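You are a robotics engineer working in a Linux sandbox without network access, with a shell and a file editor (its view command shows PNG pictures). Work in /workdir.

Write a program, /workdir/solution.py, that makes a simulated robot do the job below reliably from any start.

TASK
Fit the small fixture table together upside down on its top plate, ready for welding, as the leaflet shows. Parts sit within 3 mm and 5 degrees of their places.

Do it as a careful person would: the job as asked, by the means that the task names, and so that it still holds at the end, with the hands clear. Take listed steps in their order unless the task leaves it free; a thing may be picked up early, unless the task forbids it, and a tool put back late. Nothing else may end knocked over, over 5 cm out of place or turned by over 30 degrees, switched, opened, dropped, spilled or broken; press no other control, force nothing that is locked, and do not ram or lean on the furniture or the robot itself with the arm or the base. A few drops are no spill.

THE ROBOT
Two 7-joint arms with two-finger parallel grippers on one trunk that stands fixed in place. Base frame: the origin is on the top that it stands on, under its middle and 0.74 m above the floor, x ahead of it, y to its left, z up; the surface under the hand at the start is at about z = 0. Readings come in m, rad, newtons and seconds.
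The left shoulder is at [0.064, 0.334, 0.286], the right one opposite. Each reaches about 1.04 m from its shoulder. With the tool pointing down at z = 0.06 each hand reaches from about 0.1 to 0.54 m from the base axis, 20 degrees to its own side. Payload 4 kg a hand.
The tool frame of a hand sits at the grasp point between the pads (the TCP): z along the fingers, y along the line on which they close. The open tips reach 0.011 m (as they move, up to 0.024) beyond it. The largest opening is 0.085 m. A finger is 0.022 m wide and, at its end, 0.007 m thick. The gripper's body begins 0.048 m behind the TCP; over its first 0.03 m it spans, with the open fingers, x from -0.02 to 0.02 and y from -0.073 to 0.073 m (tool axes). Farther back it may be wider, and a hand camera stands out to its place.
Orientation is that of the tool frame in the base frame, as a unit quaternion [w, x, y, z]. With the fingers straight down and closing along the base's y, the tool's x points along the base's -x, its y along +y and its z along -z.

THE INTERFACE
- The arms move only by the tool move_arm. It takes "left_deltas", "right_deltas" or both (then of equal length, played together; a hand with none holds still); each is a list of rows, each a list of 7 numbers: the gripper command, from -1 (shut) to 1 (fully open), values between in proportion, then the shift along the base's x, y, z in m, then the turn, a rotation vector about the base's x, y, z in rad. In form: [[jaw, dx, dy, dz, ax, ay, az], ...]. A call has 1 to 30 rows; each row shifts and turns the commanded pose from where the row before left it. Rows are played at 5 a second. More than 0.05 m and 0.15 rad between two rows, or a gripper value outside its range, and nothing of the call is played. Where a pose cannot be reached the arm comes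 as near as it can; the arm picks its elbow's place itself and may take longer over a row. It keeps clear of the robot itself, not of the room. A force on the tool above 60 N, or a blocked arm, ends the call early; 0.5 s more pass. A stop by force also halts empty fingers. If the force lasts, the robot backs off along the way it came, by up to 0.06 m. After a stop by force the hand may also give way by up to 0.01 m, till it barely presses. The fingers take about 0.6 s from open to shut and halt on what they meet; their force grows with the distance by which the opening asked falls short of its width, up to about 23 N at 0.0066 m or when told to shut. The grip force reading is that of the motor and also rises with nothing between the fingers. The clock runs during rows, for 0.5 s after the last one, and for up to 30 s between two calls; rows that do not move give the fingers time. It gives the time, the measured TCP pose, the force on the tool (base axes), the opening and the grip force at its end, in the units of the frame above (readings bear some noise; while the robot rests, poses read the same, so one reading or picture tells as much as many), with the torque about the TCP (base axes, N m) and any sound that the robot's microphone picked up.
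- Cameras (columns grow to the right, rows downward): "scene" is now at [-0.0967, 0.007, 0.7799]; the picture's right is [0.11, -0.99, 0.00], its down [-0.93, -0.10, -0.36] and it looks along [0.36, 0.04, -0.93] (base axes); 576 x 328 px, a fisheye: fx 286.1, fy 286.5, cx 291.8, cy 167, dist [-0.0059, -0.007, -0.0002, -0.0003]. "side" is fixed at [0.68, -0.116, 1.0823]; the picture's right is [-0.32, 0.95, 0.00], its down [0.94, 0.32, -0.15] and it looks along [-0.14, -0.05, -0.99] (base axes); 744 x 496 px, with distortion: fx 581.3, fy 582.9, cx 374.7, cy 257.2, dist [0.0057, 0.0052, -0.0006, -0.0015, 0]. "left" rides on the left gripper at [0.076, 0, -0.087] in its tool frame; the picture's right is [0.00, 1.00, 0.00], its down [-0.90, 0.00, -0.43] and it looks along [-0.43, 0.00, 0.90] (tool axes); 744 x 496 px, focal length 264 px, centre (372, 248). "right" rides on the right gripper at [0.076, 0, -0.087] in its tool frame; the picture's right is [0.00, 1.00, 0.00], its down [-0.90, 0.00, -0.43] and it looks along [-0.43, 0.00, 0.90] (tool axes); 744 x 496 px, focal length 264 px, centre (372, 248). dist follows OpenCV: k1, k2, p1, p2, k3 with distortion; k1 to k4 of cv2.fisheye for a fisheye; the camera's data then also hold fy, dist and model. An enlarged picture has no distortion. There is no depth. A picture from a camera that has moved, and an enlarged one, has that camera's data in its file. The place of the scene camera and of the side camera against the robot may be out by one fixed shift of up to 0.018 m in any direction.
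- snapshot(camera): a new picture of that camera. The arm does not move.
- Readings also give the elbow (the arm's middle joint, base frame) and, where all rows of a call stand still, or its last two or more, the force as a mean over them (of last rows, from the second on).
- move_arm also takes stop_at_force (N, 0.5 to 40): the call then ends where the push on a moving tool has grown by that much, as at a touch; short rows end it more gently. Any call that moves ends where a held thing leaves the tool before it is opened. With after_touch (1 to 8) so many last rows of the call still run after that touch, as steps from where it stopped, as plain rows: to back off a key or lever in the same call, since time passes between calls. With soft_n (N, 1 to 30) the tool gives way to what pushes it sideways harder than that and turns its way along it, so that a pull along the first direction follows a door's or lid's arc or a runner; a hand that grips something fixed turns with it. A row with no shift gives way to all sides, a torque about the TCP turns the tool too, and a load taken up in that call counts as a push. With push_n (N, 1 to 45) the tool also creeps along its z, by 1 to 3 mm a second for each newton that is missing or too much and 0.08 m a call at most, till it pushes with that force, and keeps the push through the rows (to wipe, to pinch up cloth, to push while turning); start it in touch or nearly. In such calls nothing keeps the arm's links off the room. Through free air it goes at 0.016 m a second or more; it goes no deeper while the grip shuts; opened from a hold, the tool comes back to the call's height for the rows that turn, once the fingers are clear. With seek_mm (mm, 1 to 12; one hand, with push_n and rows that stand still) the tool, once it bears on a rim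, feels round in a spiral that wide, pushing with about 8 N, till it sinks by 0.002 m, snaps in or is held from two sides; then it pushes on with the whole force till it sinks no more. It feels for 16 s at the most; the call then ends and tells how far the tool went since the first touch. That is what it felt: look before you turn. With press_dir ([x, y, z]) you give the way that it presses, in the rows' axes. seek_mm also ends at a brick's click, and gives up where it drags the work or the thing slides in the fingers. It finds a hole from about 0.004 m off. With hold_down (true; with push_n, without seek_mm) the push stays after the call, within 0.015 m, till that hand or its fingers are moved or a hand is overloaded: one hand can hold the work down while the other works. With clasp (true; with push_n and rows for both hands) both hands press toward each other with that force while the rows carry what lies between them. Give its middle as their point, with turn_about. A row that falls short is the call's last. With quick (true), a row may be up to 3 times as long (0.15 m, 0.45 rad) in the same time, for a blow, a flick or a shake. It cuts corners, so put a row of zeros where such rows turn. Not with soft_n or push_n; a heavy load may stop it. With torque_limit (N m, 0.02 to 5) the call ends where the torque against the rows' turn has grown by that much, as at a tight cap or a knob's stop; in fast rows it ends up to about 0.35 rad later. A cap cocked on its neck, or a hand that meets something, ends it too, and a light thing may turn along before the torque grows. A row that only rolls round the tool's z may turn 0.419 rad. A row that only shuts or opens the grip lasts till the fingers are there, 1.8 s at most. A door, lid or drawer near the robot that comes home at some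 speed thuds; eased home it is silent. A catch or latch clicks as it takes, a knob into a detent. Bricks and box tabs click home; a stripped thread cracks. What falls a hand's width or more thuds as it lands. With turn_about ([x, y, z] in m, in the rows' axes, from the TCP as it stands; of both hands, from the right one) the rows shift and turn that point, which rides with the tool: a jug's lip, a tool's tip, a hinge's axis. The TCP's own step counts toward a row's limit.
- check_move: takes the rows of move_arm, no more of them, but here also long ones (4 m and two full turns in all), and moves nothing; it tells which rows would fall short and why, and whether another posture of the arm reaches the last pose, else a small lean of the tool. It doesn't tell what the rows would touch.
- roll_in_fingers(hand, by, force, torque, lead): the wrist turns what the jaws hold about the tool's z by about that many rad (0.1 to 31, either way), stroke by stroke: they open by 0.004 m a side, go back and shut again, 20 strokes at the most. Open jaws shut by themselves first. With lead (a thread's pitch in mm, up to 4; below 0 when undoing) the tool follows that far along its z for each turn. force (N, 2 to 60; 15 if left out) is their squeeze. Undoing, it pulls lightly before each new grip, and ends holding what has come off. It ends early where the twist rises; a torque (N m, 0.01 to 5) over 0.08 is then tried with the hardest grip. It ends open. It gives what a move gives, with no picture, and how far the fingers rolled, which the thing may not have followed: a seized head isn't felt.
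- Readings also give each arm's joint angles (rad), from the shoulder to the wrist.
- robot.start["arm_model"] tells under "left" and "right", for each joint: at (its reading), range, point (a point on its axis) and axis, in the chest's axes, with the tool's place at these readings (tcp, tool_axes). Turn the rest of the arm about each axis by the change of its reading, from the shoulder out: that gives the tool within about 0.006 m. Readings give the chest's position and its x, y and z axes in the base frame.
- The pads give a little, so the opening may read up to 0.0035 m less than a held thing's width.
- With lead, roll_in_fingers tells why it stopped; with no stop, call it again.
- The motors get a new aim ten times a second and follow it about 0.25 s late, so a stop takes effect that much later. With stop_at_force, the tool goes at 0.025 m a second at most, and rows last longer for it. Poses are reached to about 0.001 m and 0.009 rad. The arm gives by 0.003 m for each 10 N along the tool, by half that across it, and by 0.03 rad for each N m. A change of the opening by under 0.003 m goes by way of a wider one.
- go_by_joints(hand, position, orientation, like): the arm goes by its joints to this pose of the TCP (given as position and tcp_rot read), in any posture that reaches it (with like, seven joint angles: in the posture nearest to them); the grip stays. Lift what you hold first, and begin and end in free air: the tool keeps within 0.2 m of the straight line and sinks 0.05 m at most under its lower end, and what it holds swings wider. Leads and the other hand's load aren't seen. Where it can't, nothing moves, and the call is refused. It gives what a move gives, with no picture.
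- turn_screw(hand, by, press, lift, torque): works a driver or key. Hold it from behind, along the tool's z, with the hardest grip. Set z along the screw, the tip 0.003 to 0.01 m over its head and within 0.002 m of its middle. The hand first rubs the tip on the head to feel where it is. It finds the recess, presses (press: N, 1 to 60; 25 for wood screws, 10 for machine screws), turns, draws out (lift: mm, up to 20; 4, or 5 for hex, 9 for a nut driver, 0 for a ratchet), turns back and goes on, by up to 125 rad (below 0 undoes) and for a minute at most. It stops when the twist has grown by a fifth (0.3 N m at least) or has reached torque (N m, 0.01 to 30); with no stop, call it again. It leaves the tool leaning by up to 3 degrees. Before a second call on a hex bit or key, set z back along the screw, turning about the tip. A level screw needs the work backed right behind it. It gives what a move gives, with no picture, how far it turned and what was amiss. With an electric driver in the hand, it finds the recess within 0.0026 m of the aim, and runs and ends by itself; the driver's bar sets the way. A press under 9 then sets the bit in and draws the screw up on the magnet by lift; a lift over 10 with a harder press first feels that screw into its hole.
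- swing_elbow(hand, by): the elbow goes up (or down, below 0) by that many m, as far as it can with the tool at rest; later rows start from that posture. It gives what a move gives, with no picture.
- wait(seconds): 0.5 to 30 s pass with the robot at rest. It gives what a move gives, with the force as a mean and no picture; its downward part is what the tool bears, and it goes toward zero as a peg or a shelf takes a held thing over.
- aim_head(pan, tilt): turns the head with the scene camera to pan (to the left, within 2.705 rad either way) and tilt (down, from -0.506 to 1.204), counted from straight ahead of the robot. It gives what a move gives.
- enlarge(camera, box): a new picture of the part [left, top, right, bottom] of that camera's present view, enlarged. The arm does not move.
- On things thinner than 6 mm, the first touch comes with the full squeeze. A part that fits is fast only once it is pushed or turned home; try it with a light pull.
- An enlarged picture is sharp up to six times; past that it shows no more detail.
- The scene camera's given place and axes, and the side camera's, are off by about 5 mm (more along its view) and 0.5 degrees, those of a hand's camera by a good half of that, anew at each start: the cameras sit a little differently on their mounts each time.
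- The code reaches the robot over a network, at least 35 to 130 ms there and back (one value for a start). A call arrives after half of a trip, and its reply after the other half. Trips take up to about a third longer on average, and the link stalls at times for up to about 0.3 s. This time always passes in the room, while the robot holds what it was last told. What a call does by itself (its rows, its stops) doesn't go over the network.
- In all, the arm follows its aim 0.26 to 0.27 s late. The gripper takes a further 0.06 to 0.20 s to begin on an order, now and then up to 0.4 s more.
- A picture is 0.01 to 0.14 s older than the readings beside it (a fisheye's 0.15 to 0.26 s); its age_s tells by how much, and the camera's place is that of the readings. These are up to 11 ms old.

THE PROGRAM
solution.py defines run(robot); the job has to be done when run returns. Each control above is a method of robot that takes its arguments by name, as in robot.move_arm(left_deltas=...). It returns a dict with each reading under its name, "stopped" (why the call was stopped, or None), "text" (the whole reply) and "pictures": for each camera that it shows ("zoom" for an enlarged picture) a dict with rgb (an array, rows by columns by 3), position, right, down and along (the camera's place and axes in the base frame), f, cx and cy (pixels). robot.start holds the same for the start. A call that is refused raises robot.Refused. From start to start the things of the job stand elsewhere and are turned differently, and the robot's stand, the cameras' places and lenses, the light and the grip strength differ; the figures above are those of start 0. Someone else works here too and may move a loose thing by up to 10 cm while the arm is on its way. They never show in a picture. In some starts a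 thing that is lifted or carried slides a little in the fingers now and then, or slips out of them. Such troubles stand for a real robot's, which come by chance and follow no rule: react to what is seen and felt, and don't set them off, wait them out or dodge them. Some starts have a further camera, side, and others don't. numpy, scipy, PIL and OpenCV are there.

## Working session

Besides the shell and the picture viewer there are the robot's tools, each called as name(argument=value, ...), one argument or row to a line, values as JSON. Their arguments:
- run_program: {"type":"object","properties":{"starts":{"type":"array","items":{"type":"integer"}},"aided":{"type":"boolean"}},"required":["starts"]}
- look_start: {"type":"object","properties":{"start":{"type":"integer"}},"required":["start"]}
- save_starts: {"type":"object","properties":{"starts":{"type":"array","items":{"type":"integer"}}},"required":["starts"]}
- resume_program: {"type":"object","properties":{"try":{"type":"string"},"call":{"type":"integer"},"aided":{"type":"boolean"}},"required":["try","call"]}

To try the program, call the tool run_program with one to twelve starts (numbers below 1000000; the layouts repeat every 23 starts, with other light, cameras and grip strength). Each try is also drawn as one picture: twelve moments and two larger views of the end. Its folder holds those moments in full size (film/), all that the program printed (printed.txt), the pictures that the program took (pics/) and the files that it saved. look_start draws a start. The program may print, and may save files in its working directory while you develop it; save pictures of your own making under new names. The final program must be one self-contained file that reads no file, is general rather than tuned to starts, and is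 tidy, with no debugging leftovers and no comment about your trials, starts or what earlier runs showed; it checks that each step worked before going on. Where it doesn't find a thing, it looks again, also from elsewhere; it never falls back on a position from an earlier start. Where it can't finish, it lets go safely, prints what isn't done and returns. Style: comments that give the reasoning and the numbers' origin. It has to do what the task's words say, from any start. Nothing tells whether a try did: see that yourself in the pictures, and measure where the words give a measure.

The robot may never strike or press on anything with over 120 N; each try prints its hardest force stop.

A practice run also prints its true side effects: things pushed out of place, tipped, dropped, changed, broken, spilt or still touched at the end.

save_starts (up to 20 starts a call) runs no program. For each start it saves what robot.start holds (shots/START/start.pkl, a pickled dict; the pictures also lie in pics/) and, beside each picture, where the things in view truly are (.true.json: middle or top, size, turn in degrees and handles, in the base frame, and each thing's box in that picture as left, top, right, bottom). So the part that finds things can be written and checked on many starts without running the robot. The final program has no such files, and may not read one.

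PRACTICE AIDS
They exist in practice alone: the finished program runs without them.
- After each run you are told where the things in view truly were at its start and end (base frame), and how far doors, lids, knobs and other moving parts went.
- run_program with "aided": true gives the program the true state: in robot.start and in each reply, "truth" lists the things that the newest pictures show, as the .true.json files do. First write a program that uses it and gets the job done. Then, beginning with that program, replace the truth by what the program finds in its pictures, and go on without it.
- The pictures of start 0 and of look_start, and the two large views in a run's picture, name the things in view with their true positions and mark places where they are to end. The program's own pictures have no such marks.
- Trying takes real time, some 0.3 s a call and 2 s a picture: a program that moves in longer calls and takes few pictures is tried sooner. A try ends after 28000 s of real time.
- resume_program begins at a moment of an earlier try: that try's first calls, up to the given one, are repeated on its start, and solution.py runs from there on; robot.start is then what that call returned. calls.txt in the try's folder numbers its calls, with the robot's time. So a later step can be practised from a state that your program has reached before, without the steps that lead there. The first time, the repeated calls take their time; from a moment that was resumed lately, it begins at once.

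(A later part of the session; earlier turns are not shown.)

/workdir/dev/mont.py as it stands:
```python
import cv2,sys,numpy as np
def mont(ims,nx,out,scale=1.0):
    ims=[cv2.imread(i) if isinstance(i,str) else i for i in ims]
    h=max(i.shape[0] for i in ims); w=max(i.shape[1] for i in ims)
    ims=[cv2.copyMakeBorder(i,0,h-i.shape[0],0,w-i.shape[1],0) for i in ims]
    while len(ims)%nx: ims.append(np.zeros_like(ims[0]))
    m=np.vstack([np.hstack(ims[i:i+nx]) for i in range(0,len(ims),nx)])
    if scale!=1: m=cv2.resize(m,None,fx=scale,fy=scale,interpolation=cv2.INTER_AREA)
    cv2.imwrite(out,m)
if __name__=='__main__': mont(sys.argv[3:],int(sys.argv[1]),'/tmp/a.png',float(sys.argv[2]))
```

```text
   off settle [ 2.2 -0.9  2.4] [-0.134, -0.019, -0.192, 2.166, -0.01, 0.995, 0.456]
   off settle [-1.8  0.1 -3.7] [-0.115, 0.145, -0.194, 2.342, 0.037, 0.656, 0.4]
   inhand grip 285.8 [ 0. -0. 45.  0.] tilt 1 [0.0, 0.116] 0.03 [-0.7, -0.7, 1.5] [-0.04, 0.01, -0.01]
   off settle [-0.2  3.8 -0.1] [0.084, 0.162, -0.602, 1.892, 0.099, 1.122, 0.85]
   off settle [ 4.  -1.6  1.3] [0.131, 0.316, -0.606, 2.035, 0.23, 0.862, 0.709]
   touch [-0.7  3.  35.8] [1.0, 0.3, -1.4] [0.21, 0.09, 0.03] True
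   zig 0 [-0.6 -0.5 27.2] [0.3, -0.4, -4.3] [0.0, -0.01, -0.01] None
   zig 1.2 [ 1.   0.5 10.2] [0.6, 0.4, -4.5] [0.02, -0.03, -0.02] None
   zig -1.2 [-0.5 -0.3 -0.1] [0.9, 0.5, 1.9] [-0.01, 0.05, -0.06] None
   off settle [ 0.3 -0.5 -3.3] [0.119, 0.283, -0.616, 2.03, 0.211, 0.89, 0.724]
   placed [0.331, 0.135, 0.063] -90.0 0 [0.005, 0.12] want [0.3308 0.135  0.    ]
red leg frame [0.557 0.337 0.058] lean -0.00 roll 0.00 [0.  1.2 0.4] t 306.4
   off settle [-1.9  1.6 -1. ] [-0.096, 0.602, -0.115, 1.571, 0.073, 0.976, -0.038]
   inhand grip 314.8 [-1. -1. 46. -0.] tilt 0 [0.0, 0.115] 0.03 [0.2, 0.8, 0.0] [-0.03, 0.03, 0.05]
   off settle [ 0.7 -1.5  2.2] [0.106, 0.661, -0.515, 1.157, 0.311, 1.398, 0.991]
   touch [-0.3 -0.6  0.9] [-0.6, 0.5, -3.5] [-0.03, 0.04, -0.03] True
   off settle [ 1.  -2.4  0.1] [0.108, 0.716, -0.487, 1.288, 0.332, 1.22, 0.965]
   placed [0.57, 0.136, 0.063] -90.0 0 [0.005, 0.12] want [0.5692 0.135  0.    ]

start 6: the program ran to its end; ended at 290 s after 233 calls; force stops 0; side effects: none; picture: runs/013_start6/film.png
truly, at the start (base frame, m): long rib middle [0.817, 0.175, 0.024], turned -90.0 degrees; short rib middle [0.217, 0.135, 0.024], turned -90.0 degrees; long rib middle [0.772, 0.175, 0.024], turned -90.0 degrees; short rib middle [0.172, 0.135, 0.024], turned -90.0 degrees; long rib middle [0.727, 0.175, 0.024], turned -90.0 degrees; short rib middle [0.127, 0.135, 0.024], turned -90.0 degrees; long rib middle [0.682, 0.175, 0.024], turned -90.0 degrees; short rib middle [0.082, 0.135, 0.024], turned -90.0 degrees; red leg frame middle [0.538, 0.317, 0.058], turned 158.0 degrees; red leg frame middle [0.276, 0.301, 0.058], turned -164.0 degrees; leaflet middle [0.492, -0.154, 0.133], turned -171.0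 degrees; slotted top plate middle [0.45, 0.135, 0.003], turned -180.0 degrees
truly, at the end (base frame, m): long rib middle [0.45, 0.227, 0.021], turned 180.0 degrees; short rib middle [0.349, 0.135, 0.021], turned -90.0 degrees; long rib middle [0.45, 0.043, 0.021], turned 0.0 degrees; short rib middle [0.551, 0.135, 0.021], turned -90.0 degrees; long rib middle [0.45, 0.192, 0.021], turned 0.0 degrees; short rib middle [0.313, 0.135, 0.021], turned -90.0 degrees; long rib middle [0.45, 0.078, 0.021], turned 0.0 degrees; short rib middle [0.587, 0.135, 0.021], turned -90.0 degrees; red leg frame middle [0.331, 0.136, 0.063], turned 90.0 degrees; red leg frame middle [0.57, 0.135, 0.063], turned 90.0 degrees; slotted top plate middle [0.45, 0.135, 0.003], turned 180.0 degrees; leaflet middle [0.492, -0.154, 0.133], turned -171.0 degrees
6 -2.4] [0.307, 0.642, 0.178, 1.51, -0.159, 1.351, -0.082]
   placed [0.45, 0.227, 0.021] 180.0 0 [0.001, 0.041] want [0.45  0.227 0.   ]
short rib [0.217 0.135 0.024] lean -0.05 roll 0.00 [0.6 0.9 0.9] t 138.4
   off settle [-1.6  1.2  0.9] [0.756, 0.363, -0.234, 2.382, 0.246, 0.457, 0.372]
   inhand grip 147.4 [-7.  0. 13. -0.] tilt 0 [0.004, 0.044] 0.0041 [-0.2, -0.8, 0.2] [0.08, 0.04, 0.01]
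   off settle [ 0.7 -1.2 -2.5] [0.475, 0.307, -0.213, 1.967, 0.126, 0.911, 0.813]
   touch [-1.1  0.3 -0.6] [0.7, -0.5, -2.5] [-0.02, -0.01, 0.02] True
   placed [0.348, 0.135, 0.021] -90.0 0 [0.001, 0.041] want [0.3485 0.135  0.    ]
short rib [0.172 0.135 0.024] lean -0.15 roll 0.00 [0.4 1.1 1.1] t 162.3
   inhand grip 169.9 [-5.  0. 12. -0.] tilt 0 [0.004, 0.044] 0.0039 [-0.7, -0.7, 1.1] [0.05, -0.03, -0.02]
   off settle [-0.4 -1.8 -2.4] [0.393, 0.789, -0.14, 1.407, 0.271, 1.04, 0.927]
   touch [-0.8 -2.5 16.1] [0.2, 0.4, -2.3] [-0.03, -0.01, -0.03] True
   zig 0 [-0.5  0.3 -1.6] [0.9, -0.1, -2.2] [-0.03, -0.04, -0.03] None
   placed [0.551, 0.135, 0.021] -90.0 0 [0.001, 0.041] want [0.5515 0.135  0.    ]
short rib [0.127 0.135 0.024] lean -0.20 roll 0.00 [0.2 0.8 0.8] t 186.4
   inhand grip 194.9 [-6.  0. 14.  0.] tilt 0 [0.004, 0.044] 0.0043 [0.0, -0.6, -0.4] [-0.12, -0.01, -0.02]
   touch [ 0.3 -0.4 -0.2] [-0.9, -1.5, -1.9] [0.01, 0.03, 0.02] True
   placed [0.313, 0.135, 0.021] -90.0 0 [0.001, 0.041] want [0.313 0.135 0.   ]
short rib [0.082 0.135 0.024] lean -0.20 roll 0.00 [0.1 1.1 1.1] t 210.1
   inhand grip 217.5 [-5. -0. 16.  0.] tilt 0 [0.004, 0.044] 0.0041 [2.2, 0.0, 0.2] [-0.03, -0.08, 0.01]
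   touch [-0.  -0.3  4.4] [-0.6, 0.5, -1.7] [0.0, 0.0, -0.03] True
   zig 0 [-0.  -0.4  1.2] [-3.6, 2.4, 2.7] [-0.03, 0.12, 0.0] None
   placed [0.587, 0.135, 0.021] -90.0 0 [0.001, 0.041] want [0.587 0.135 0.   ]
red leg frame [0.538 0.317 0.058] lean -0.00 roll 0.00 [0.4 0.9 0.2] t 236.0
   inhand grip 244.1 [-1.  0. 45.  0.] tilt 0 [0.0, 0.115] 0.0303 [0.4, -0.6, -0.3] [-0.13, -0.25, 0.0]
   touch [-0.2 -0.8 -0.5] [0.3, 0.0, -3.2] [-0.06, 0.01, 0.02] True
   placed [0.331, 0.136, 0.063] 90.0 0 [0.005, 0.12] want [0.3308 0.135  0.    ]
red leg frame [0.276 0.301 0.058] lean -0.10 roll 0.00 [0.4 1.2 0.6] t 260.2
   inhand grip 269.7 [ 4. -1. 45. -0.] tilt 1 [0.0, 0.115] 0.0297 [-0.5, 0.9, -0.3] [0.04, -0.07, 0.02]
   touch [ 0.3 -0.6 -0.1] [0.3, -0.4, -3.2] [-0.16, 0.04, -0.04] True
   placed [0.57, 0.135, 0.063] 90.0 0 [0.005, 0.12] want [0.5692 0.135  0.    ]

start 8: the program ran to its end; ended at 223 s after 172 calls; force stops 0; side effects: slot cross1 is still touched; picture: runs/013_start8/film.png
truly, at the start (base frame, m): long rib middle [0.817, 0.175, 0.024], turned -90.0 degrees; short rib middle [0.217, 0.135, 0.024], turned -90.0 degrees; long rib middle [0.772, 0.175, 0.024], turned -90.0 degrees; short rib middle [0.172, 0.135, 0.024], turned -90.0 degrees; long rib middle [0.727, 0.175, 0.024], turned -90.0 degrees; short rib middle [0.127, 0.135, 0.024], turned -90.0 degrees; long rib middle [0.682, 0.175, 0.024], turned -90.0 degrees; short rib middle [0.082, 0.135, 0.024], turned -90.0 degrees; red leg frame middle [0.47, 0.356, 0.058], turned 178.0 degrees; red leg frame middle [0.361, 0.29, 0.058], turned -172.0 degrees; leaflet middle [0.367, -0.143, 0.133], turned 168.0 degrees; slotted top plate middle [0.45, 0.135, 0.003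], turned -180.0 degrees
truly, at the end (base frame, m): long rib middle [0.45, 0.227, 0.021], turned 180.0 degrees; short rib middle [0.349, 0.135, 0.021], turned -90.0 degrees; long rib middle [0.45, 0.043, 0.021], turned 0.0 degrees; short rib middle [0.552, 0.134, 0.024], turned -90.0 degrees; long rib middle [0.45, 0.192, 0.021], turned 0.0 degrees; short rib middle [0.127, 0.135, 0.024], turned -90.0 degrees; long rib middle [0.45, 0.078, 0.021], turned 0.0 degrees; short rib middle [0.082, 0.135, 0.024], turned -90.0 degrees; red leg frame middle [0.47, 0.356, 0.058], turned 178.0 degrees; red leg frame middle [0.246, 0.334, 0.058], turned 180.0 degrees; slotted top plate middle [0.45, 0.135, 0.003], turned 180.0 degrees; leaflet middle [0.367, -0.143, 0.133], turned 168.0 degrees
.    ]
long rib [0.772 0.175 0.024] lean -0.00 roll 0.05 [1.3 0.6 0.9] t 107.4
   inhand grip 116.7 [-8.  0. 13. -0.] tilt 3 [0.004, 0.044] 0.0038 [-1.2, 0.4, 0.7] [0.01, 0.03, -0.01]
   inhand lift 118.0 [-7.  0. 13. -0.] tilt 3 [0.025, 0.066] 0.0038 [-0.3, 0.5, -3.8] [-0.02, 0.02, -0.03]
   off settle [-0.2 -1.9 -0.8] [0.737, 0.717, 0.169, 1.672, -0.152, 0.768, -0.494]
   touch [ 0.3 -1.2  4.7] [-0.4, -0.6, -2.6] [-0.03, -0.08, -0.04] True
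   zig 0 [ 0.1 -0.1  0. ] [-1.6, -0.7, 5.5] [0.01, 0.45, -0.18] None
   off settle [ 0.1  1.1 -3.3] [0.737, 0.565, 0.183, 1.585, -0.119, 0.998, -0.52]
   placed [0.45, 0.043, 0.021] 0.0 0 [0.001, 0.041] want [0.45  0.043 0.   ]
long rib [0.817 0.175 0.024] lean -0.35 roll -0.12 [1.6 0.2 1.6] t 135.2
   inhand grip 144.8 [-3.  0. 16. -0.] tilt 7 [0.004, 0.044] 0.0038 [3.3, -1.4, 0.1] [-0.02, -0.07, -0.06]
   inhand lift 146.2 [-3.  0. 17. -0.] tilt 7 [0.024, 0.065] 0.0038 [0.0, 0.2, -3.0] [0.04, -0.01, 0.03]
   touch [-0.2  0.1  1.3] [1.3, 0.2, -4.7] [0.02, -0.04, 0.02] True
   placed [0.45, 0.227, 0.021] -180.0 0 [0.001, 0.041] want [0.45  0.227 0.   ]
short rib [0.217 0.135 0.024] lean -0.05 roll 0.00 [0.6 0.9 0.9] t 161.2
   off settle [-2.   1.9  0. ] [0.691, 0.375, -0.323, 2.384, 0.333, 0.463, 0.274]
   inhand grip 170.2 [-9.  0. 13.  0.] tilt 0 [0.004, 0.044] 0.0038 [0.6, -0.4, 0.3] [0.07, -0.01, 0.02]
   off settle [ 0.5 -2.3 -1.1] [0.44, 0.473, -0.279, 2.073, 0.274, 0.66, 0.658]
   touch [0.3 0.  2.5] [0.4, -1.7, -1.8] [-0.07, -0.03, -0.03] True
   zig 0 [ 0.6 -0.2  2.1] [-1.0, -4.4, 2.5] [-0.06, 0.02, 0.02] None
   zig 1.2 [ 0.9 -0.3 -1.2] [-1.5, -4.3, 3.4] [0.35, 0.04, 0.09] None
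   off settle [-0.1  1.8 -1.5] [0.372, 0.344, -0.346, 1.997, 0.202, 0.862, 0.733]
   placed [0.349, 0.135, 0.021] -90.0 0 [0.001, 0.041] want [0.3485 0.135  0.    ]
short rib [0.172 0.135 0.024] lean -0.15 roll 0.00 [0.4 1.1 1.1] t 189.8
   inhand grip 197.8 [-4. -0. 14. -0.] tilt 0 [0.004, 0.044] 0.004 [0.7, -0.3, -0.2] [-0.01, -0.05, -0.05]
   touch [-0.9 -0.4  3. ] [-0.2, -0.9, -2.0] [0.01, -0.05, -0.02] True
   zig 0 [-0.9 -0.6  2.9] [-2.2, 3.5, 3.4] [-0.02, 0.06, -0.05] None
   zig 1.2 [-0.8 -0.7  3. ] [-1.4, 6.0, 3.1] [-0.02, 0.02, 0.04] None
   zig -1.2 [-1.  -0.6  2.8] [-1.5, 3.5, 3.8] [0.2, 0.04, -0.01] None
   zig 0 [-1.1 -0.5  2.8] [1.1, 4.5, 2.3] [0.17, -0.06, 0.02] None
   zig 2.2 [-0.8 -0.4  3. ] [-0.4, 10.5, 4.1] [0.12, 0.02, 0.02] None
   zig -2.2 [-0.7 -0.1  3.2] [0.6, 8.0, 3.1] [0.29, 0.01, -0.07] None
   NOT SEATED

start 9: the program ran to its end; ended at 206 s after 152 calls; force stops 0; side effects: slot cross0 is still touched; picture: runs/013_start9/film.png
truly, at the start (base frame, m): long rib middle [0.817, 0.175, 0.024], turned -90.0 degrees; short rib middle [0.217, 0.135, 0.024], turned -90.0 degrees; long rib middle [0.772, 0.175, 0.024], turned -90.0 degrees; short rib middle [0.172, 0.135, 0.024], turned -90.0 degrees; long rib middle [0.727, 0.175, 0.024], turned -90.0 degrees; short rib middle [0.127, 0.135, 0.024], turned -90.0 degrees; long rib middle [0.682, 0.175, 0.024], turned -90.0 degrees; short rib middle [0.082, 0.135, 0.024], turned -90.0 degrees; red leg frame middle [0.55, 0.298, 0.058], turned 171.0 degrees; red leg frame middle [0.24, 0.33, 0.058], turned 169.0 degrees; leaflet middle [0.546, -0.158, 0.133], turned -174.0 degrees; slotted top plate middle [0.45, 0.135, 0.003], turned -180.0 degrees
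truly, at the end (base frame, m): long rib middle [0.45, 0.226, 0.021], turned -180.0 degrees; short rib middle [0.349, 0.133, 0.027], turned -90.0 degrees; long rib middle [0.45, 0.042, 0.021], turned 0.0 degrees; short rib middle [0.172, 0.135, 0.024], turned -90.0 degrees; long rib middle [0.45, 0.19, 0.021], turned 0.0 degrees; short rib middle [0.127, 0.135, 0.024], turned -90.0 degrees; long rib middle [0.45, 0.077, 0.021], turned 0.0 degrees; short rib middle [0.082, 0.135, 0.024], turned -90.0 degrees; red leg frame middle [0.552, 0.335, 0.058], turned 180.0 degrees; red leg frame middle [0.24, 0.33, 0.058], turned 169.0 degrees; slotted top plate middle [0.45, 0.135, 0.003], turned -180.0 degrees; leaflet middle [0.546, -0.158, 0.133], turned -174.0 degrees
3, -0.4, -3.1] [0.0, -0.03, -0.02] True
   zig 0 [ 0.2 -0.8  8.6] [2.0, -0.5, 1.6] [-0.04, 0.02, -0.12] None
   zig 1.2 [0.5 0.2 5.5] [-0.6, -0.2, 1.8] [0.0, -0.26, 0.02] None
   off settle [ 1.2 -1.7 -0.7] [0.759, 0.567, 0.209, 1.555, -0.126, 1.037, -0.518]
   placed [0.45, 0.043, 0.021] 0.0 0 [0.001, 0.041] want [0.45  0.043 0.   ]
long rib [0.817 0.175 0.024] lean -0.35 roll -0.12 [1.6 0.2 1.6] t 142.2
   off settle [-0.6  2.3 -3.8] [0.11, 1.157, 0.319, 0.445, -0.665, 1.391, -1.473]
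   off settle [-0.3 -1.5  3.3] [0.115, 1.272, 0.312, 0.417, -0.654, 1.365, -1.482]
   inhand grip 151.8 [-4. -0. 13. -0.] tilt 7 [0.004, 0.044] 0.0038 [1.4, -0.9, 0.1] [0.01, -0.05, 0.03]
   inhand lift 153.3 [-4. -0. 13.  0.] tilt 7 [0.027, 0.068] 0.0038 [0.2, 0.3, -2.1] [0.03, -0.02, 0.02]
   touch [-0.6 -1.1  1.2] [0.5, -0.9, -3.4] [-0.01, -0.04, -0.06] True
   zig 0 [ 0.2  0.4 -2.7] [-0.1, -0.1, 4.5] [-0.03, 0.28, -0.03] None
   off settle [-0.5 -0.5 -3.4] [0.244, 0.644, 0.07, 1.513, -0.105, 1.333, -0.141]
   placed [0.45, 0.227, 0.021] -180.0 0 [0.001, 0.041] want [0.45  0.227 0.   ]
short rib [0.217 0.135 0.024] lean -0.05 roll 0.00 [0.6 0.9 0.9] t 171.4
   off settle [-1.   1.5  2.6] [0.578, 0.134, -0.403, 2.246, 0.112, 0.815, 0.517]
   off settle [ 0.5 -3.4 -0.7] [0.703, 0.384, -0.311, 2.37, 0.323, 0.466, 0.286]
   inhand grip 180.9 [-6. -1. 12.  0.] tilt 0 [0.004, 0.044] 0.0038 [2.6, 0.0, -0.4] [0.0, -0.06, 0.04]
   off settle [1.1 3.8 1.9] [0.382, 0.302, -0.318, 1.967, 0.166, 0.923, 0.785]
   off settle [-1.3 -1.4 -3. ] [0.45, 0.473, -0.267, 2.084, 0.267, 0.646, 0.667]
   touch [ 1.1 -0.9 21.9] [-0.6, -0.6, -2.1] [-0.02, 0.0, 0.04] True
   zig 0 [ 1.2  0.  16.5] [-2.9, 0.8, 2.3] [0.18, 0.09, 0.14] None
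   zig 1.2 [ 1.2 -0.1 16.5] [-0.9, 0.5, 1.9] [0.2, 0.05, 0.02] None
   inhand zig 198.4 [-5.  0. 12.  0.] tilt 2 [0.013, 0.06] 0.0038 [-1.0, 0.1, 2.4] [0.29, -0.01, 0.03]
   zig -1.2 [-1.2 -0.6 14.6] [-1.0, 0.1, 2.4] [0.29, -0.01, 0.03] None
   inhand zig 200.7 [-5. -0. 12.  0.] tilt 4 [0.007, 0.062] 0.0038 [-0.5, 0.0, 3.2] [0.32, 0.01, 0.01]
   zig 0 [-0.4 -0.2 11.8] [-0.5, 0.0, 3.2] [0.32, 0.01, 0.01] None
   inhand zig 203.0 [-4.  0. 12. -0.] tilt 4 [0.007, 0.062] 0.0038 [-0.3, 1.8, 3.3] [0.19, 0.02, -0.18]
   zig 2.2 [ 1.   0.  11.8] [-0.3, 1.8, 3.3] [0.19, 0.02, -0.18] None
   inhand zig 205.3 [-5. -0. 11. -0.] tilt 3 [0.001, 0.053] 0.0038 [-0.5, 1.6, 2.1] [-0.3, -0.01, -0.06]
   zig -2.2 [-0.7 -0.3  4.2] [-0.5, 1.6, 2.1] [-0.3, -0.01, -0.06] None
   NOT SEATED

start 10: the program ran to its end; ended at 75 s after 57 calls; force stops 0; side effects: none; picture: runs/013_start10/film.png
truly, at the start (base frame, m): long rib middle [0.817, 0.175, 0.024], turned -90.0 degrees; short rib middle [0.217, 0.135, 0.024], turned -90.0 degrees; long rib middle [0.772, 0.175, 0.024], turned -90.0 degrees; short rib middle [0.172, 0.135, 0.024], turned -90.0 degrees; long rib middle [0.728, 0.175, 0.024], turned -90.0 degrees; short rib middle [0.127, 0.135, 0.024], turned -90.0 degrees; long rib middle [0.683, 0.175, 0.024], turned -90.0 degrees; short rib middle [0.083, 0.135, 0.024], turned -90.0 degrees; red leg frame middle [0.547, 0.32, 0.058], turned 162.0 degrees; red leg frame middle [0.284, 0.344, 0.058], turned -178.0 degrees; leaflet middle [0.357, -0.174, 0.133], turned 169.0 degrees; slotted top plate middle [0.45, 0.135, 0.003], turned -180.0 degrees
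truly, at the end (base frame, m): long rib middle [0.817, 0.175, 0.024], turned -90.0 degrees; short rib middle [0.217, 0.135, 0.024], turned -90.0 degrees; long rib middle [0.772, 0.175, 0.024], turned -90.0 degrees; short rib middle [0.172, 0.135, 0.024], turned -90.0 degrees; long rib middle [0.717, 0.177, 0.02], turned -90.0 degrees; short rib middle [0.127, 0.135, 0.024], turned -90.0 degrees; long rib middle [0.45, 0.079, 0.021], turned 0.0 degrees; short rib middle [0.083, 0.135, 0.024], turned -90.0 degrees; red leg frame middle [0.547, 0.32, 0.058], turned 162.0 degrees; red leg frame middle [0.284, 0.344, 0.058], turned -178.0 degrees; slotted top plate middle [0.45, 0.135, 0.003], turned 180.0 degrees
   off settle [-1.5  0.3 -1.6] [1.1, 0.534, 0.723, 1.857, -0.213, 0.824, -1.154]
long rib [0.683 0.175 0.024] lean -0.00 roll 0.00 [1.3 0.6 1. ] t 32.6
   off settle [1.6 0.3 1.5] [0.251, 0.927, -0.009, 0.84, 0.01, 1.372, 1.312]
   off settle [-0.3  1.3 -2.2] [0.246, 0.998, -0.017, 0.977, 0.017, 1.161, 1.309]
   inhand grip 44.5 [-9.  0. 14.  0.] tilt 0 [0.004, 0.044] 0.004 [-0.4, -0.3, 0.5] [-0.01, -0.01, 0.01]
   inhand lift 45.8 [-10.   1.  37.   0.] tilt 2 [0.004, 0.044] 0.004 [-0.2, 0.6, 1.5] [-0.01, 0.01, 0.0]
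   touch [ 0.   0.  29.1] [0.5, 0.4, -3.6] [-0.03, -0.04, 0.0] True
   zig 0 [ 1.  -0.1 25. ] [3.6, 0.2, -1.4] [0.04, -0.09, -0.03] None
   off settle [-2.3  0.2 -2. ] [0.78, 0.501, 0.332, 1.621, -0.183, 1.051, -0.394]
   placed [0.45, 0.079, 0.021] 0.0 0 [0.001, 0.041] want [0.45   0.0785 0.    ]
long rib [0.728 0.175 0.024] lean -0.00 roll 0.00 [1.3 0.3 1.2] t 61.4
   inhand grip 70.1 [-7.  0. 13. -0.] tilt 0 [0.004, 0.044] 0.0041 [-0.1, -0.6, -0.5] [0.03, 0.03, -0.02]
   ! travel 73.6 ['heard: thud', 'stopped in row 7 (left hand): the held thing left the tool; the commanded pose is now the measured one']
   inhand travel 73.6 [-19. -91. 161.  -0.] tilt 90 [0.018, 0.022] 0.0 [-0.7, -2.0, -0.2] [0.07, -0.08, 0.0]
   DROPPED 73.6 stopped in row 7 (left hand): the held thing left the tool; the commanded pose is now the measured one
[{'name': 'long rib', 'centre': [0.817, 0.175, 0.024], 'size': [0.296, 0.004, 0.04], 'yaw': -90.0, 'tilt': 0, 'foot_top_z': [0.004, 0.044]}, {'name': 'long rib', 'centre': [0.772, 0.175, 0.024], 'size': [0.296, 0.004, 0.04], 'yaw': -90.0, 'tilt': 0, 'foot_top_z': [0.004, 0.044]}, {'name': 'long rib', 'centre': [0.717, 0.177, 0.02], 'size': [0.296, 0.004, 0.04], 'yaw': -90.0, 'tilt': 90, 'foot_top_z': [0.018, 0.022]}, {'name': 'long rib', 'centre': [0.45, 0.079, 0.021], 'size': [0.296, 0.004, 0.04], 'yaw': 0.0, 'tilt': 0, 'foot_top_z': [0.001, 0.041]}]
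   CANNOT {'name': 'long rib', 'centre': [0.717, 0.177, 0.02], 'size': [0.296, 0.004, 0.04], 'yaw': -90.0, 'tilt': 90, 'foot_top_z': [0.018, 0.022]}

start 12: the program ran to its end; ended at 308 s after 261 calls; force stops 0; side effects: none; picture: runs/013_start12/film.png
truly, at the start (base frame, m): long rib middle [0.817, 0.175, 0.024], turned -90.0 degrees; short rib middle [0.217, 0.135, 0.024], turned -90.0 degrees; long rib middle [0.772, 0.175, 0.024], turned -90.0 degrees; short rib middle [0.172, 0.135, 0.024], turned -90.0 degrees; long rib middle [0.727, 0.175, 0.024], turned -90.0 degrees; short rib middle [0.127, 0.135, 0.024], turned -90.0 degrees; long rib middle [0.682, 0.175, 0.024], turned -90.0 degrees; short rib middle [0.082, 0.135, 0.024], turned -90.0 degrees; red leg frame middle [0.495, 0.28, 0.058], turned 180.0 degrees; red leg frame middle [0.251, 0.341, 0.058], turned -178.0 degrees; leaflet middle [0.559, -0.145, 0.133], turned 163.0 degrees; slotted top plate middle [0.45, 0.135, 0.003], turned -180.0 degrees
truly, at the end (base frame, m): long rib middle [0.45, 0.227, 0.021], turned 180.0 degrees; short rib middle [0.349, 0.135, 0.021], turned -90.0 degrees; long rib middle [0.45, 0.043, 0.021], turned 0.0 degrees; short rib middle [0.551, 0.135, 0.021], turned -90.0 degrees; long rib middle [0.45, 0.191, 0.021], turned 0.0 degrees; short rib middle [0.313, 0.135, 0.021], turned -90.0 degrees; long rib middle [0.45, 0.078, 0.021], turned 0.0 degrees; short rib middle [0.587, 0.135, 0.021], turned -90.0 degrees; red leg frame middle [0.33, 0.135, 0.063], turned 90.0 degrees; red leg frame middle [0.569, 0.134, 0.063], turned 90.0 degrees; slotted top plate middle [0.45, 0.135, 0.003], turned 180.0 degrees; leaflet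 middle [0.559, -0.145, 0.133], turned 163.0 degrees
0 [0.004, 0.044] 0.004 [-0.9, -0.8, 0.6] [0.1, 0.02, 0.07]
   off settle [ 0.8 -1.8  1.4] [0.532, 0.295, -0.147, 1.962, 0.105, 0.922, 0.838]
   touch [0.7 0.2 3.3] [0.1, -1.6, -2.8] [-0.07, 0.0, 0.01] True
   zig 0 [ 0.5 -0.2  0.1] [-3.0, -4.2, 2.7] [-0.1, 0.09, 0.17] None
   off settle [-0.7  1.1 -1.7] [0.504, 0.325, -0.176, 2.0, 0.127, 0.857, 0.815]
   placed [0.349, 0.135, 0.021] -90.0 0 [0.001, 0.041] want [0.3485 0.135  0.    ]
short rib [0.172 0.135 0.024] lean -0.15 roll 0.00 [0.4 1.1 1.1] t 177.4
   inhand grip 184.6 [-6. -0. 13. -0.] tilt 0 [0.004, 0.044] 0.0039 [0.2, 1.4, -0.2] [0.03, -0.02, 0.03]
   touch [-0.5 -0.4 -0.7] [-0.4, 0.4, -3.1] [-0.03, 0.02, 0.0] True
   placed [0.552, 0.135, 0.021] -90.0 0 [0.001, 0.041] want [0.5515 0.135  0.    ]
short rib [0.127 0.135 0.024] lean -0.20 roll 0.00 [0.2 0.8 0.8] t 199.4
   inhand grip 207.7 [-5. -0. 14.  0.] tilt 0 [0.004, 0.044] 0.004 [-0.3, 0.2, 0.0] [-0.06, -0.02, 0.04]
   touch [ 1.9 -0.4 17.5] [-0.1, 0.1, -2.5] [-0.03, 0.0, 0.03] True
   zig 0 [0.  0.1 5.6] [1.0, 0.3, -2.5] [0.04, -0.06, -0.1] None
   zig 1.2 [ 0.3 -0.3 -0.6] [-0.1, 2.0, 4.2] [0.48, -0.02, 0.08] None
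   off settle [-0.4 -0.7 -2.2] [0.635, 0.353, -0.223, 1.991, 0.255, 0.972, 0.557]
   placed [0.313, 0.135, 0.021] -90.0 0 [0.001, 0.041] want [0.313 0.135 0.   ]
short rib [0.082 0.135 0.024] lean -0.20 roll 0.00 [0.1 1.1 1.1] t 227.2
   inhand grip 234.7 [-5. -0. 15.  0.] tilt 0 [0.004, 0.044] 0.0041 [0.8, 0.3, 0.5] [-0.08, -0.03, 0.07]
   touch [ 0.1 -0.3  4. ] [-0.1, 0.1, -1.9] [0.0, 0.0, 0.02] True
   zig 0 [ 0.1 -0.3  0.6] [-1.6, 3.6, 3.4] [0.01, 0.03, 0.01] None
   placed [0.587, 0.135, 0.021] -90.0 0 [0.001, 0.041] want [0.587 0.135 0.   ]
red leg frame [0.494 0.335 0.058] lean -0.00 roll 0.00 [0.  0.9 0.6] t 252.1
   inhand grip 260.5 [-0. -0. 45.  0.] tilt 0 [0.0, 0.115] 0.03 [-0.5, -0.5, 0.3] [-0.03, -0.32, -0.02]
   touch [-0.1  0.1  0.5] [-0.6, 0.1, -3.2] [0.03, -0.03, -0.03] True
   placed [0.33, 0.135, 0.063] 90.0 0 [0.005, 0.12] want [0.3308 0.135  0.    ]
red leg frame [0.251 0.341 0.058] lean -0.15 roll 0.00 [0.  1.1 0.4] t 276.7
   inhand grip 285.3 [ 6. -0. 44.  0.] tilt 0 [0.0, 0.115] 0.0302 [-0.2, -0.7, 0.6] [-0.01, -0.05, 0.05]
   touch [-0.4 -0.7 35.5] [-0.2, 0.4, -5.1] [0.0, 0.0, 0.01] True
   zig 0 [-0.1 -0.2 18.8] [-0.6, -0.2, -4.3] [-0.02, 0.0, 0.02] None
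   zig 1.2 [ 0.9 -0.3 -0.4] [0.0, 0.3, -3.3] [0.04, -0.01, -0.03] None
   placed [0.569, 0.134, 0.063] 90.0 0 [0.005, 0.12] want [0.5692 0.135  0.    ]

start 22: the program crashed; ended at 32 s after 18 calls; force stops 0; side effects: none; picture: runs/013_start22/film.png
truly, at the start (base frame, m): long rib middle [0.817, 0.175, 0.024], turned -90.0 degrees; short rib middle [0.217, 0.135, 0.024], turned -90.0 degrees; long rib middle [0.772, 0.175, 0.024], turned -90.0 degrees; short rib middle [0.172, 0.135, 0.024], turned -90.0 degrees; long rib middle [0.728, 0.175, 0.024], turned -90.0 degrees; short rib middle [0.127, 0.135, 0.024], turned -90.0 degrees; long rib middle [0.683, 0.175, 0.024], turned -90.0 degrees; short rib middle [0.083, 0.135, 0.024], turned -90.0 degrees; red leg frame middle [0.376, 0.327, 0.058], turned 31.0 degrees; red leg frame middle [0.254, 0.248, 0.058], turned 89.0 degrees; leaflet middle [0.348, -0.156, 0.133], turned -171.0 degrees; slotted top plate middle [0.45, 0.135, 0.003], turned -180.0 degrees
truly, at the end (base frame, m): long rib middle [0.817, 0.175, 0.024], turned -90.0 degrees; short rib middle [0.217, 0.135, 0.024], turned -90.0 degrees; long rib middle [0.772, 0.175, 0.024], turned -90.0 degrees; short rib middle [0.172, 0.135, 0.024], turned -90.0 degrees; long rib middle [0.728, 0.175, 0.024], turned -90.0 degrees; short rib middle [0.127, 0.135, 0.024], turned -90.0 degrees; long rib middle [0.683, 0.175, 0.024], turned -90.0 degrees; short rib middle [0.083, 0.135, 0.024], turned -90.0 degrees; red leg frame middle [0.376, 0.327, 0.058], turned 31.0 degrees; red leg frame middle [0.254, 0.248, 0.058], turned 89.0 degrees; slotted top plate middle [0.45, 0.135, 0.003], turned -180.0 degrees;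 leaflet middle [0.348, -0.156, 0.133], turned -171.0 degrees
clear frame [0.254 0.248 0.   ] [0.151 0.335 0.   ]
Traceback (most recent call last):
  File "solution.py", line 194, in run
    try: job(s)
         ~~~^^^
  File "solution.py", line 216, in job
    c2=c2 if (c2-C)@u*np.sign((np.mean([r['centre'] for r in s.things('long rib')],0)-C)@u)<0.11 else c2-u*((c2-C)@u)+0.11*u*np.sign((c2-C)@u); print('clear frame',c,c2); s.put('red leg frame',c+0.058*UP,lambda:(c2,yaw),fit=False); s.snap('extra',c='scene')
                                                                                                                                                                           ~~~~~^^^^^^^^^^^^^^^^^^^^^^^^^^^^^^^^^^^^^^^^^^^^^^^^^^^^^^
  File "solution.py", line 149, in put
    _,p,R,g,lean,roll,ps,out=s.plan(c,yaw,z,c2,yaw2,z2,off)
    ^^^^^^^^^^^^^^^^^^^^^^^^
TypeError: cannot unpack non-iterable NoneType object
```

```bash
cd /workdir; for d in runs/013_*; do echo == $d; grep -E "inhand|DROP|MOVED|PLATE|CANNOT|LOST|NOT SEAT|!|Error" $d/printed.txt | grep -v "inhand grip" | cut -c1-170; done; df -h /workdir | tail -1; du -sh runs
```

```text
== runs/013_start0
   inhand travel 127.9 [-8. -0. 19.  0.] tilt 1 [0.14, 0.185] 0.004 [0.2, 0.8, -2.7] [-0.03, -0.03, 0.01]
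   inhand travel 153.3 [-8.  0. 21.  0.] tilt 1 [0.136, 0.183] 0.004 [-0.2, 0.3, -3.2] [-0.06, 0.0, 0.0]
   inhand travel 316.5 [ 4. -0. 53.  0.] tilt 2 [0.141, 0.263] 0.03 [-0.4, -0.2, -3.9] [0.02, 0.01, 0.0]
   inhand settle 317.3 [ 4.  1. 52.  1.] tilt 2 [0.142, 0.263] 0.03 [0.1, 1.1, -4.5] [0.01, -0.02, -0.01]
   inhand hover 318.7 [ 4. -0. 52. -0.] tilt 2 [0.058, 0.18] 0.03 [-0.4, 0.2, -4.3] [0.0, -0.02, 0.02]
   inhand settle 319.5 [ 4. -0. 52. -0.] tilt 2 [0.058, 0.18] 0.03 [-0.2, -0.1, -4.5] [-0.01, -0.04, 0.03]
== runs/013_start1
   inhand lift 92.7 [-7. -0. 13.  0.] tilt 3 [0.024, 0.065] 0.0042 [-1.0, 0.5, -3.7] [-0.02, 0.01, -0.05]
   inhand lift 118.0 [ 4.  0. 33.  0.] tilt 7 [0.007, 0.048] 0.004 [0.0, 0.8, -4.4] [0.02, 0.0, 0.0]
   inhand travel 242.8 [-0.  0. 50. -0.] tilt 0 [0.148, 0.263] 0.03 [-0.4, -0.3, -3.6] [0.0, 0.01, 0.02]
== runs/013_start10
   inhand lift 45.8 [-10.   1.  37.   0.] tilt 2 [0.004, 0.044] 0.004 [-0.2, 0.6, 1.5] [-0.01, 0.01, 0.0]
   ! travel 73.6 ['heard: thud', 'stopped in row 7 (left hand): the held thing left the tool; the commanded pose is now the measured one']
   inhand travel 73.6 [-19. -91. 161.  -0.] tilt 90 [0.018, 0.022] 0.0 [-0.7, -2.0, -0.2] [0.07, -0.08, 0.0]
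   DROPPED 73.6 stopped in row 7 (left hand): the held thing left the tool; the commanded pose is now the measured one
   CANNOT {'name': 'long rib', 'centre': [0.717, 0.177, 0.02], 'size': [0.296, 0.004, 0.04], 'yaw': -90.0, 'tilt': 90, 'foot_top_z': [0.018, 0.022]}
== runs/013_start11
   inhand lift 121.1 [-12.  -1.  24.   0.] tilt 3 [0.014, 0.054] 0.0039 [0.3, 0.8, -0.4] [-0.06, 0.04, 0.0]
   inhand lift 145.4 [-3. -0. 16.  0.] tilt 7 [0.025, 0.066] 0.0038 [0.4, -0.1, -3.9] [0.03, 0.02, 0.0]
   inhand travel 306.3 [ 8.  0. 54. -0.] tilt 3 [0.138, 0.262] 0.03 [0.0, -0.2, -4.6] [-0.02, -0.03, 0.01]
   inhand settle 307.1 [ 9. -0. 54.  0.] tilt 3 [0.136, 0.26] 0.03 [0.9, 0.5, -4.7] [-0.01, 0.0, -0.01]
   inhand hover 308.3 [ 8.  0. 53.  0.] tilt 3 [0.058, 0.181] 0.03 [0.2, 0.0, -4.8] [-0.04, 0.01, 0.01]
   inhand settle 309.1 [ 8.  0. 53.  0.] tilt 3 [0.058, 0.182] 0.03 [-1.1, -0.2, -4.4] [-0.03, 0.01, 0.02]
   inhand touch 312.6 [10. -0. 54.  0.] tilt 2 [0.005, 0.125] 0.03 [0.3, 0.0, -4.9] [0.0, 0.05, 0.0]
== runs/013_start12
   inhand lift 110.2 [-7. -0. 13.  0.] tilt 3 [0.027, 0.067] 0.0038 [-0.3, 0.4, -3.1] [-0.01, 0.01, -0.01]
   inhand lift 137.1 [-1. -0. 16.  0.] tilt 7 [0.026, 0.068] 0.004 [-0.2, -1.1, -2.4] [0.04, 0.02, -0.01]
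== runs/013_start2
   inhand hover 49.9 [-5. -0. 18.  0.] tilt 1 [0.027, 0.07] 0.004 [0.3, 0.3, -2.0] [0.01, -0.02, 0.02]
   inhand lift 93.5 [-7. -0. 12. -0.] tilt 3 [0.025, 0.066] 0.004 [0.0, -0.5, -1.7] [-0.03, 0.02, -0.01]
   ! travel 95.4 ['stopped in row 7 (left hand): the held thing left the tool; the commanded pose is now the measured one']
   inhand travel 95.4 [-16. -73. 161.   0.] tilt 0 [0.004, 0.044] 0.0001 [0.4, -1.2, 0.5] [0.04, 0.0, 0.01]
   DROPPED 95.4 stopped in row 7 (left hand): the held thing left the tool; the commanded pose is now the measured one
   inhand lift 104.8 [-8.  0. 14.  0.] tilt 3 [0.024, 0.066] 0.0041 [-0.3, -0.3, -3.6] [-0.02, 0.01, 0.05]
   inhand travel 110.1 [-8. -0. 19. -0.] tilt 1 [0.138, 0.183] 0.0041 [0.5, -0.2, -4.0] [-0.02, -0.01, -0.02]
   inhand lift 129.3 [-5.  0. 13. -0.] tilt 7 [0.025, 0.068] 0.0041 [0.3, -0.5, -3.0] [0.01, -0.02, 0.03]
   inhand hover 185.6 [-5.  1. 18. -0.] tilt 1 [0.06, 0.103] 0.004 [1.0, -0.3, -1.9] [-0.04, -0.02, 0.01]
   ! travel 204.6 ['stopped in row 7 (left hand): the held thing left the tool; the commanded pose is now the measured one']
   inhand travel 204.6 [ 19.  91. 151.  -0.] tilt 10 [0.002, 0.056] 0.0 [-0.7, 0.2, -0.4] [0.0, -0.07, -0.04]
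   DROPPED 204.6 stopped in row 7 (left hand): the held thing left the tool; the commanded pose is now the measured one
   inhand lift 214.0 [-6. -0.  9.  0.] tilt 3 [0.025, 0.077] 0.004 [0.0, -1.1, -2.2] [-0.03, 0.01, 0.01]
   inhand settle 218.3 [-6.  0.  9.  0.] tilt 3 [0.145, 0.197] 0.004 [-0.8, -1.1, -2.7] [-0.01, -0.03, 0.03]
   inhand hover 219.7 [-6. -0.  9.  0.] tilt 3 [0.064, 0.116] 0.004 [0.5, 0.3, -2.1] [-0.03, -0.03, 0.01]
   inhand settle 220.5 [-6. -0.  9.  0.] tilt 3 [0.064, 0.116] 0.004 [0.0, -0.5, -2.8] [-0.04, -0.01, 0.02]
   NOT SEATED
== runs/013_start22
TypeError: cannot unpack non-iterable NoneType object
== runs/013_start5
   inhand lift 114.5 [-7.  0. 14. -0.] tilt 3 [0.026, 0.067] 0.0038 [0.6, -0.7, -2.7] [-0.04, -0.01, 0.01]
   inhand lift 142.2 [ 1.  0. 13.  0.] tilt 7 [0.022, 0.063] 0.0039 [0.0, 0.5, -3.7] [0.01, -0.04, -0.01]
   inhand travel 171.9 [-8. -0. 17.  0.] tilt 1 [0.144, 0.187] 0.0042 [-0.6, -1.0, -1.6] [0.0, 0.0, 0.0]
   ! travel 223.0 ['stopped in row 7 (left hand): the held thing left the tool; the commanded pose is now the measured one']
   inhand travel 223.0 [ 25.  77. 160.  -0.] tilt 0 [0.004, 0.044] 0.0 [0.2, 0.0, 0.0] [-0.01, -0.03, 0.03]
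   DROPPED 223.0 stopped in row 7 (left hand): the held thing left the tool; the commanded pose is now the measured one
== runs/013_start6
   inhand lift 95.7 [-9. -0. 13. -0.] tilt 3 [0.025, 0.066] 0.0039 [0.6, 0.5, -3.6] [-0.06, 0.0, 0.01]
   inhand lift 120.5 [-4. -0. 15.  0.] tilt 7 [0.026, 0.068] 0.0038 [0.0, 0.1, -2.9] [0.04, 0.0, -0.02]
== runs/013_start7
   ! travel 90.8 ['stopped in row 7 (left hand): the held thing left the tool; the commanded pose is now the measured one']
   inhand travel 90.8 [ 10. 113. 157.   1.] tilt 90 [0.018, 0.022] 0.0 [0.6, 0.8, 0.4] [-0.05, 0.07, 0.01]
   DROPPED 90.8 stopped in row 7 (left hand): the held thing left the tool; the commanded pose is now the measured one
   CANNOT {'name': 'long rib', 'centre': [0.232, -0.019, 0.02], 'size': [0.296, 0.004, 0.04], 'yaw': 136.0, 'tilt': 90, 'foot_top_z': [0.018, 0.022]}
== runs/013_start8
   inhand lift 118.0 [-7.  0. 13. -0.] tilt 3 [0.025, 0.066] 0.0038 [-0.3, 0.5, -3.8] [-0.02, 0.02, -0.03]
   inhand lift 146.2 [-3.  0. 17. -0.] tilt 7 [0.024, 0.065] 0.0038 [0.0, 0.2, -3.0] [0.04, -0.01, 0.03]
   NOT SEATED
== runs/013_start9
   inhand lift 122.4 [-8.  0. 15. -0.] tilt 3 [0.025, 0.067] 0.004 [0.3, -0.8, -3.2] [-0.02, 0.01, 0.01]
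   inhand travel 127.8 [-9.  0. 19.  0.] tilt 1 [0.14, 0.186] 0.004 [0.2, 0.8, -3.5] [-0.03, -0.06, 0.0]
   inhand lift 153.3 [-4. -0. 13.  0.] tilt 7 [0.027, 0.068] 0.0038 [0.2, 0.3, -2.1] [0.03, -0.02, 0.02]
   inhand zig 198.4 [-5.  0. 12.  0.] tilt 2 [0.013, 0.06] 0.0038 [-1.0, 0.1, 2.4] [0.29, -0.01, 0.03]
   inhand zig 200.7 [-5. -0. 12.  0.] tilt 4 [0.007, 0.062] 0.0038 [-0.5, 0.0, 3.2] [0.32, 0.01, 0.01]
   inhand zig 203.0 [-4.  0. 12. -0.] tilt 4 [0.007, 0.062] 0.0038 [-0.3, 1.8, 3.3] [0.19, 0.02, -0.18]
   inhand zig 205.3 [-5. -0. 11. -0.] tilt 3 [0.001, 0.053] 0.0038 [-0.5, 1.6, 2.1] [-0.3, -0.01, -0.06]
   NOT SEATED
/dev/vda        252G  2.2G   80G   3% /
652M	runs
```

```bash
cd /workdir && cat > dev/lg.py <<'EOF'
import pickle,cv2,numpy as np,sys,glob
sys.path.insert(0,'/workdir/dev')
from mont import mont
def load(run):
    L=pickle.load(open('/workdir/runs/%s/log.pkl'%run,'rb'))
    return L
def pic(e):
    p=dict(e['pic'])
    if 'rgb' not in p: p['rgb']=cv2.imdecode(p['jpg'],1)[...,::-1].copy()
    return p
def bgr(e,label=True):
    im=pic(e)['rgb'][...,::-1].copy()
    if label: cv2.putText(im,e['tag'],(5,20),0,0.6,(0,255,0),2)
    return im
EOF
python3 -c "
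import sys; sys.path.insert(0,'dev')
from lg import *
L=load('013_start10'); print([e['tag'] for e in L])
mont([bgr(e) for e in L if e['tag']!='cal' and e['tag'] not in('extra','all')][2:],3,'/tmp/a.png',0.7)"
```

```text
['survey', 'survey', 'cal', 'cal', 'cal', 'cal', 'extra', 'all', 'above long rib', 'gripped long rib', 'over long rib', 'hover long rib', 'extra', 'extra', 'extra', 'placed long rib', 'above long rib', 'gripped long rib', 'dropped', 'dropped', 'dropped']
```

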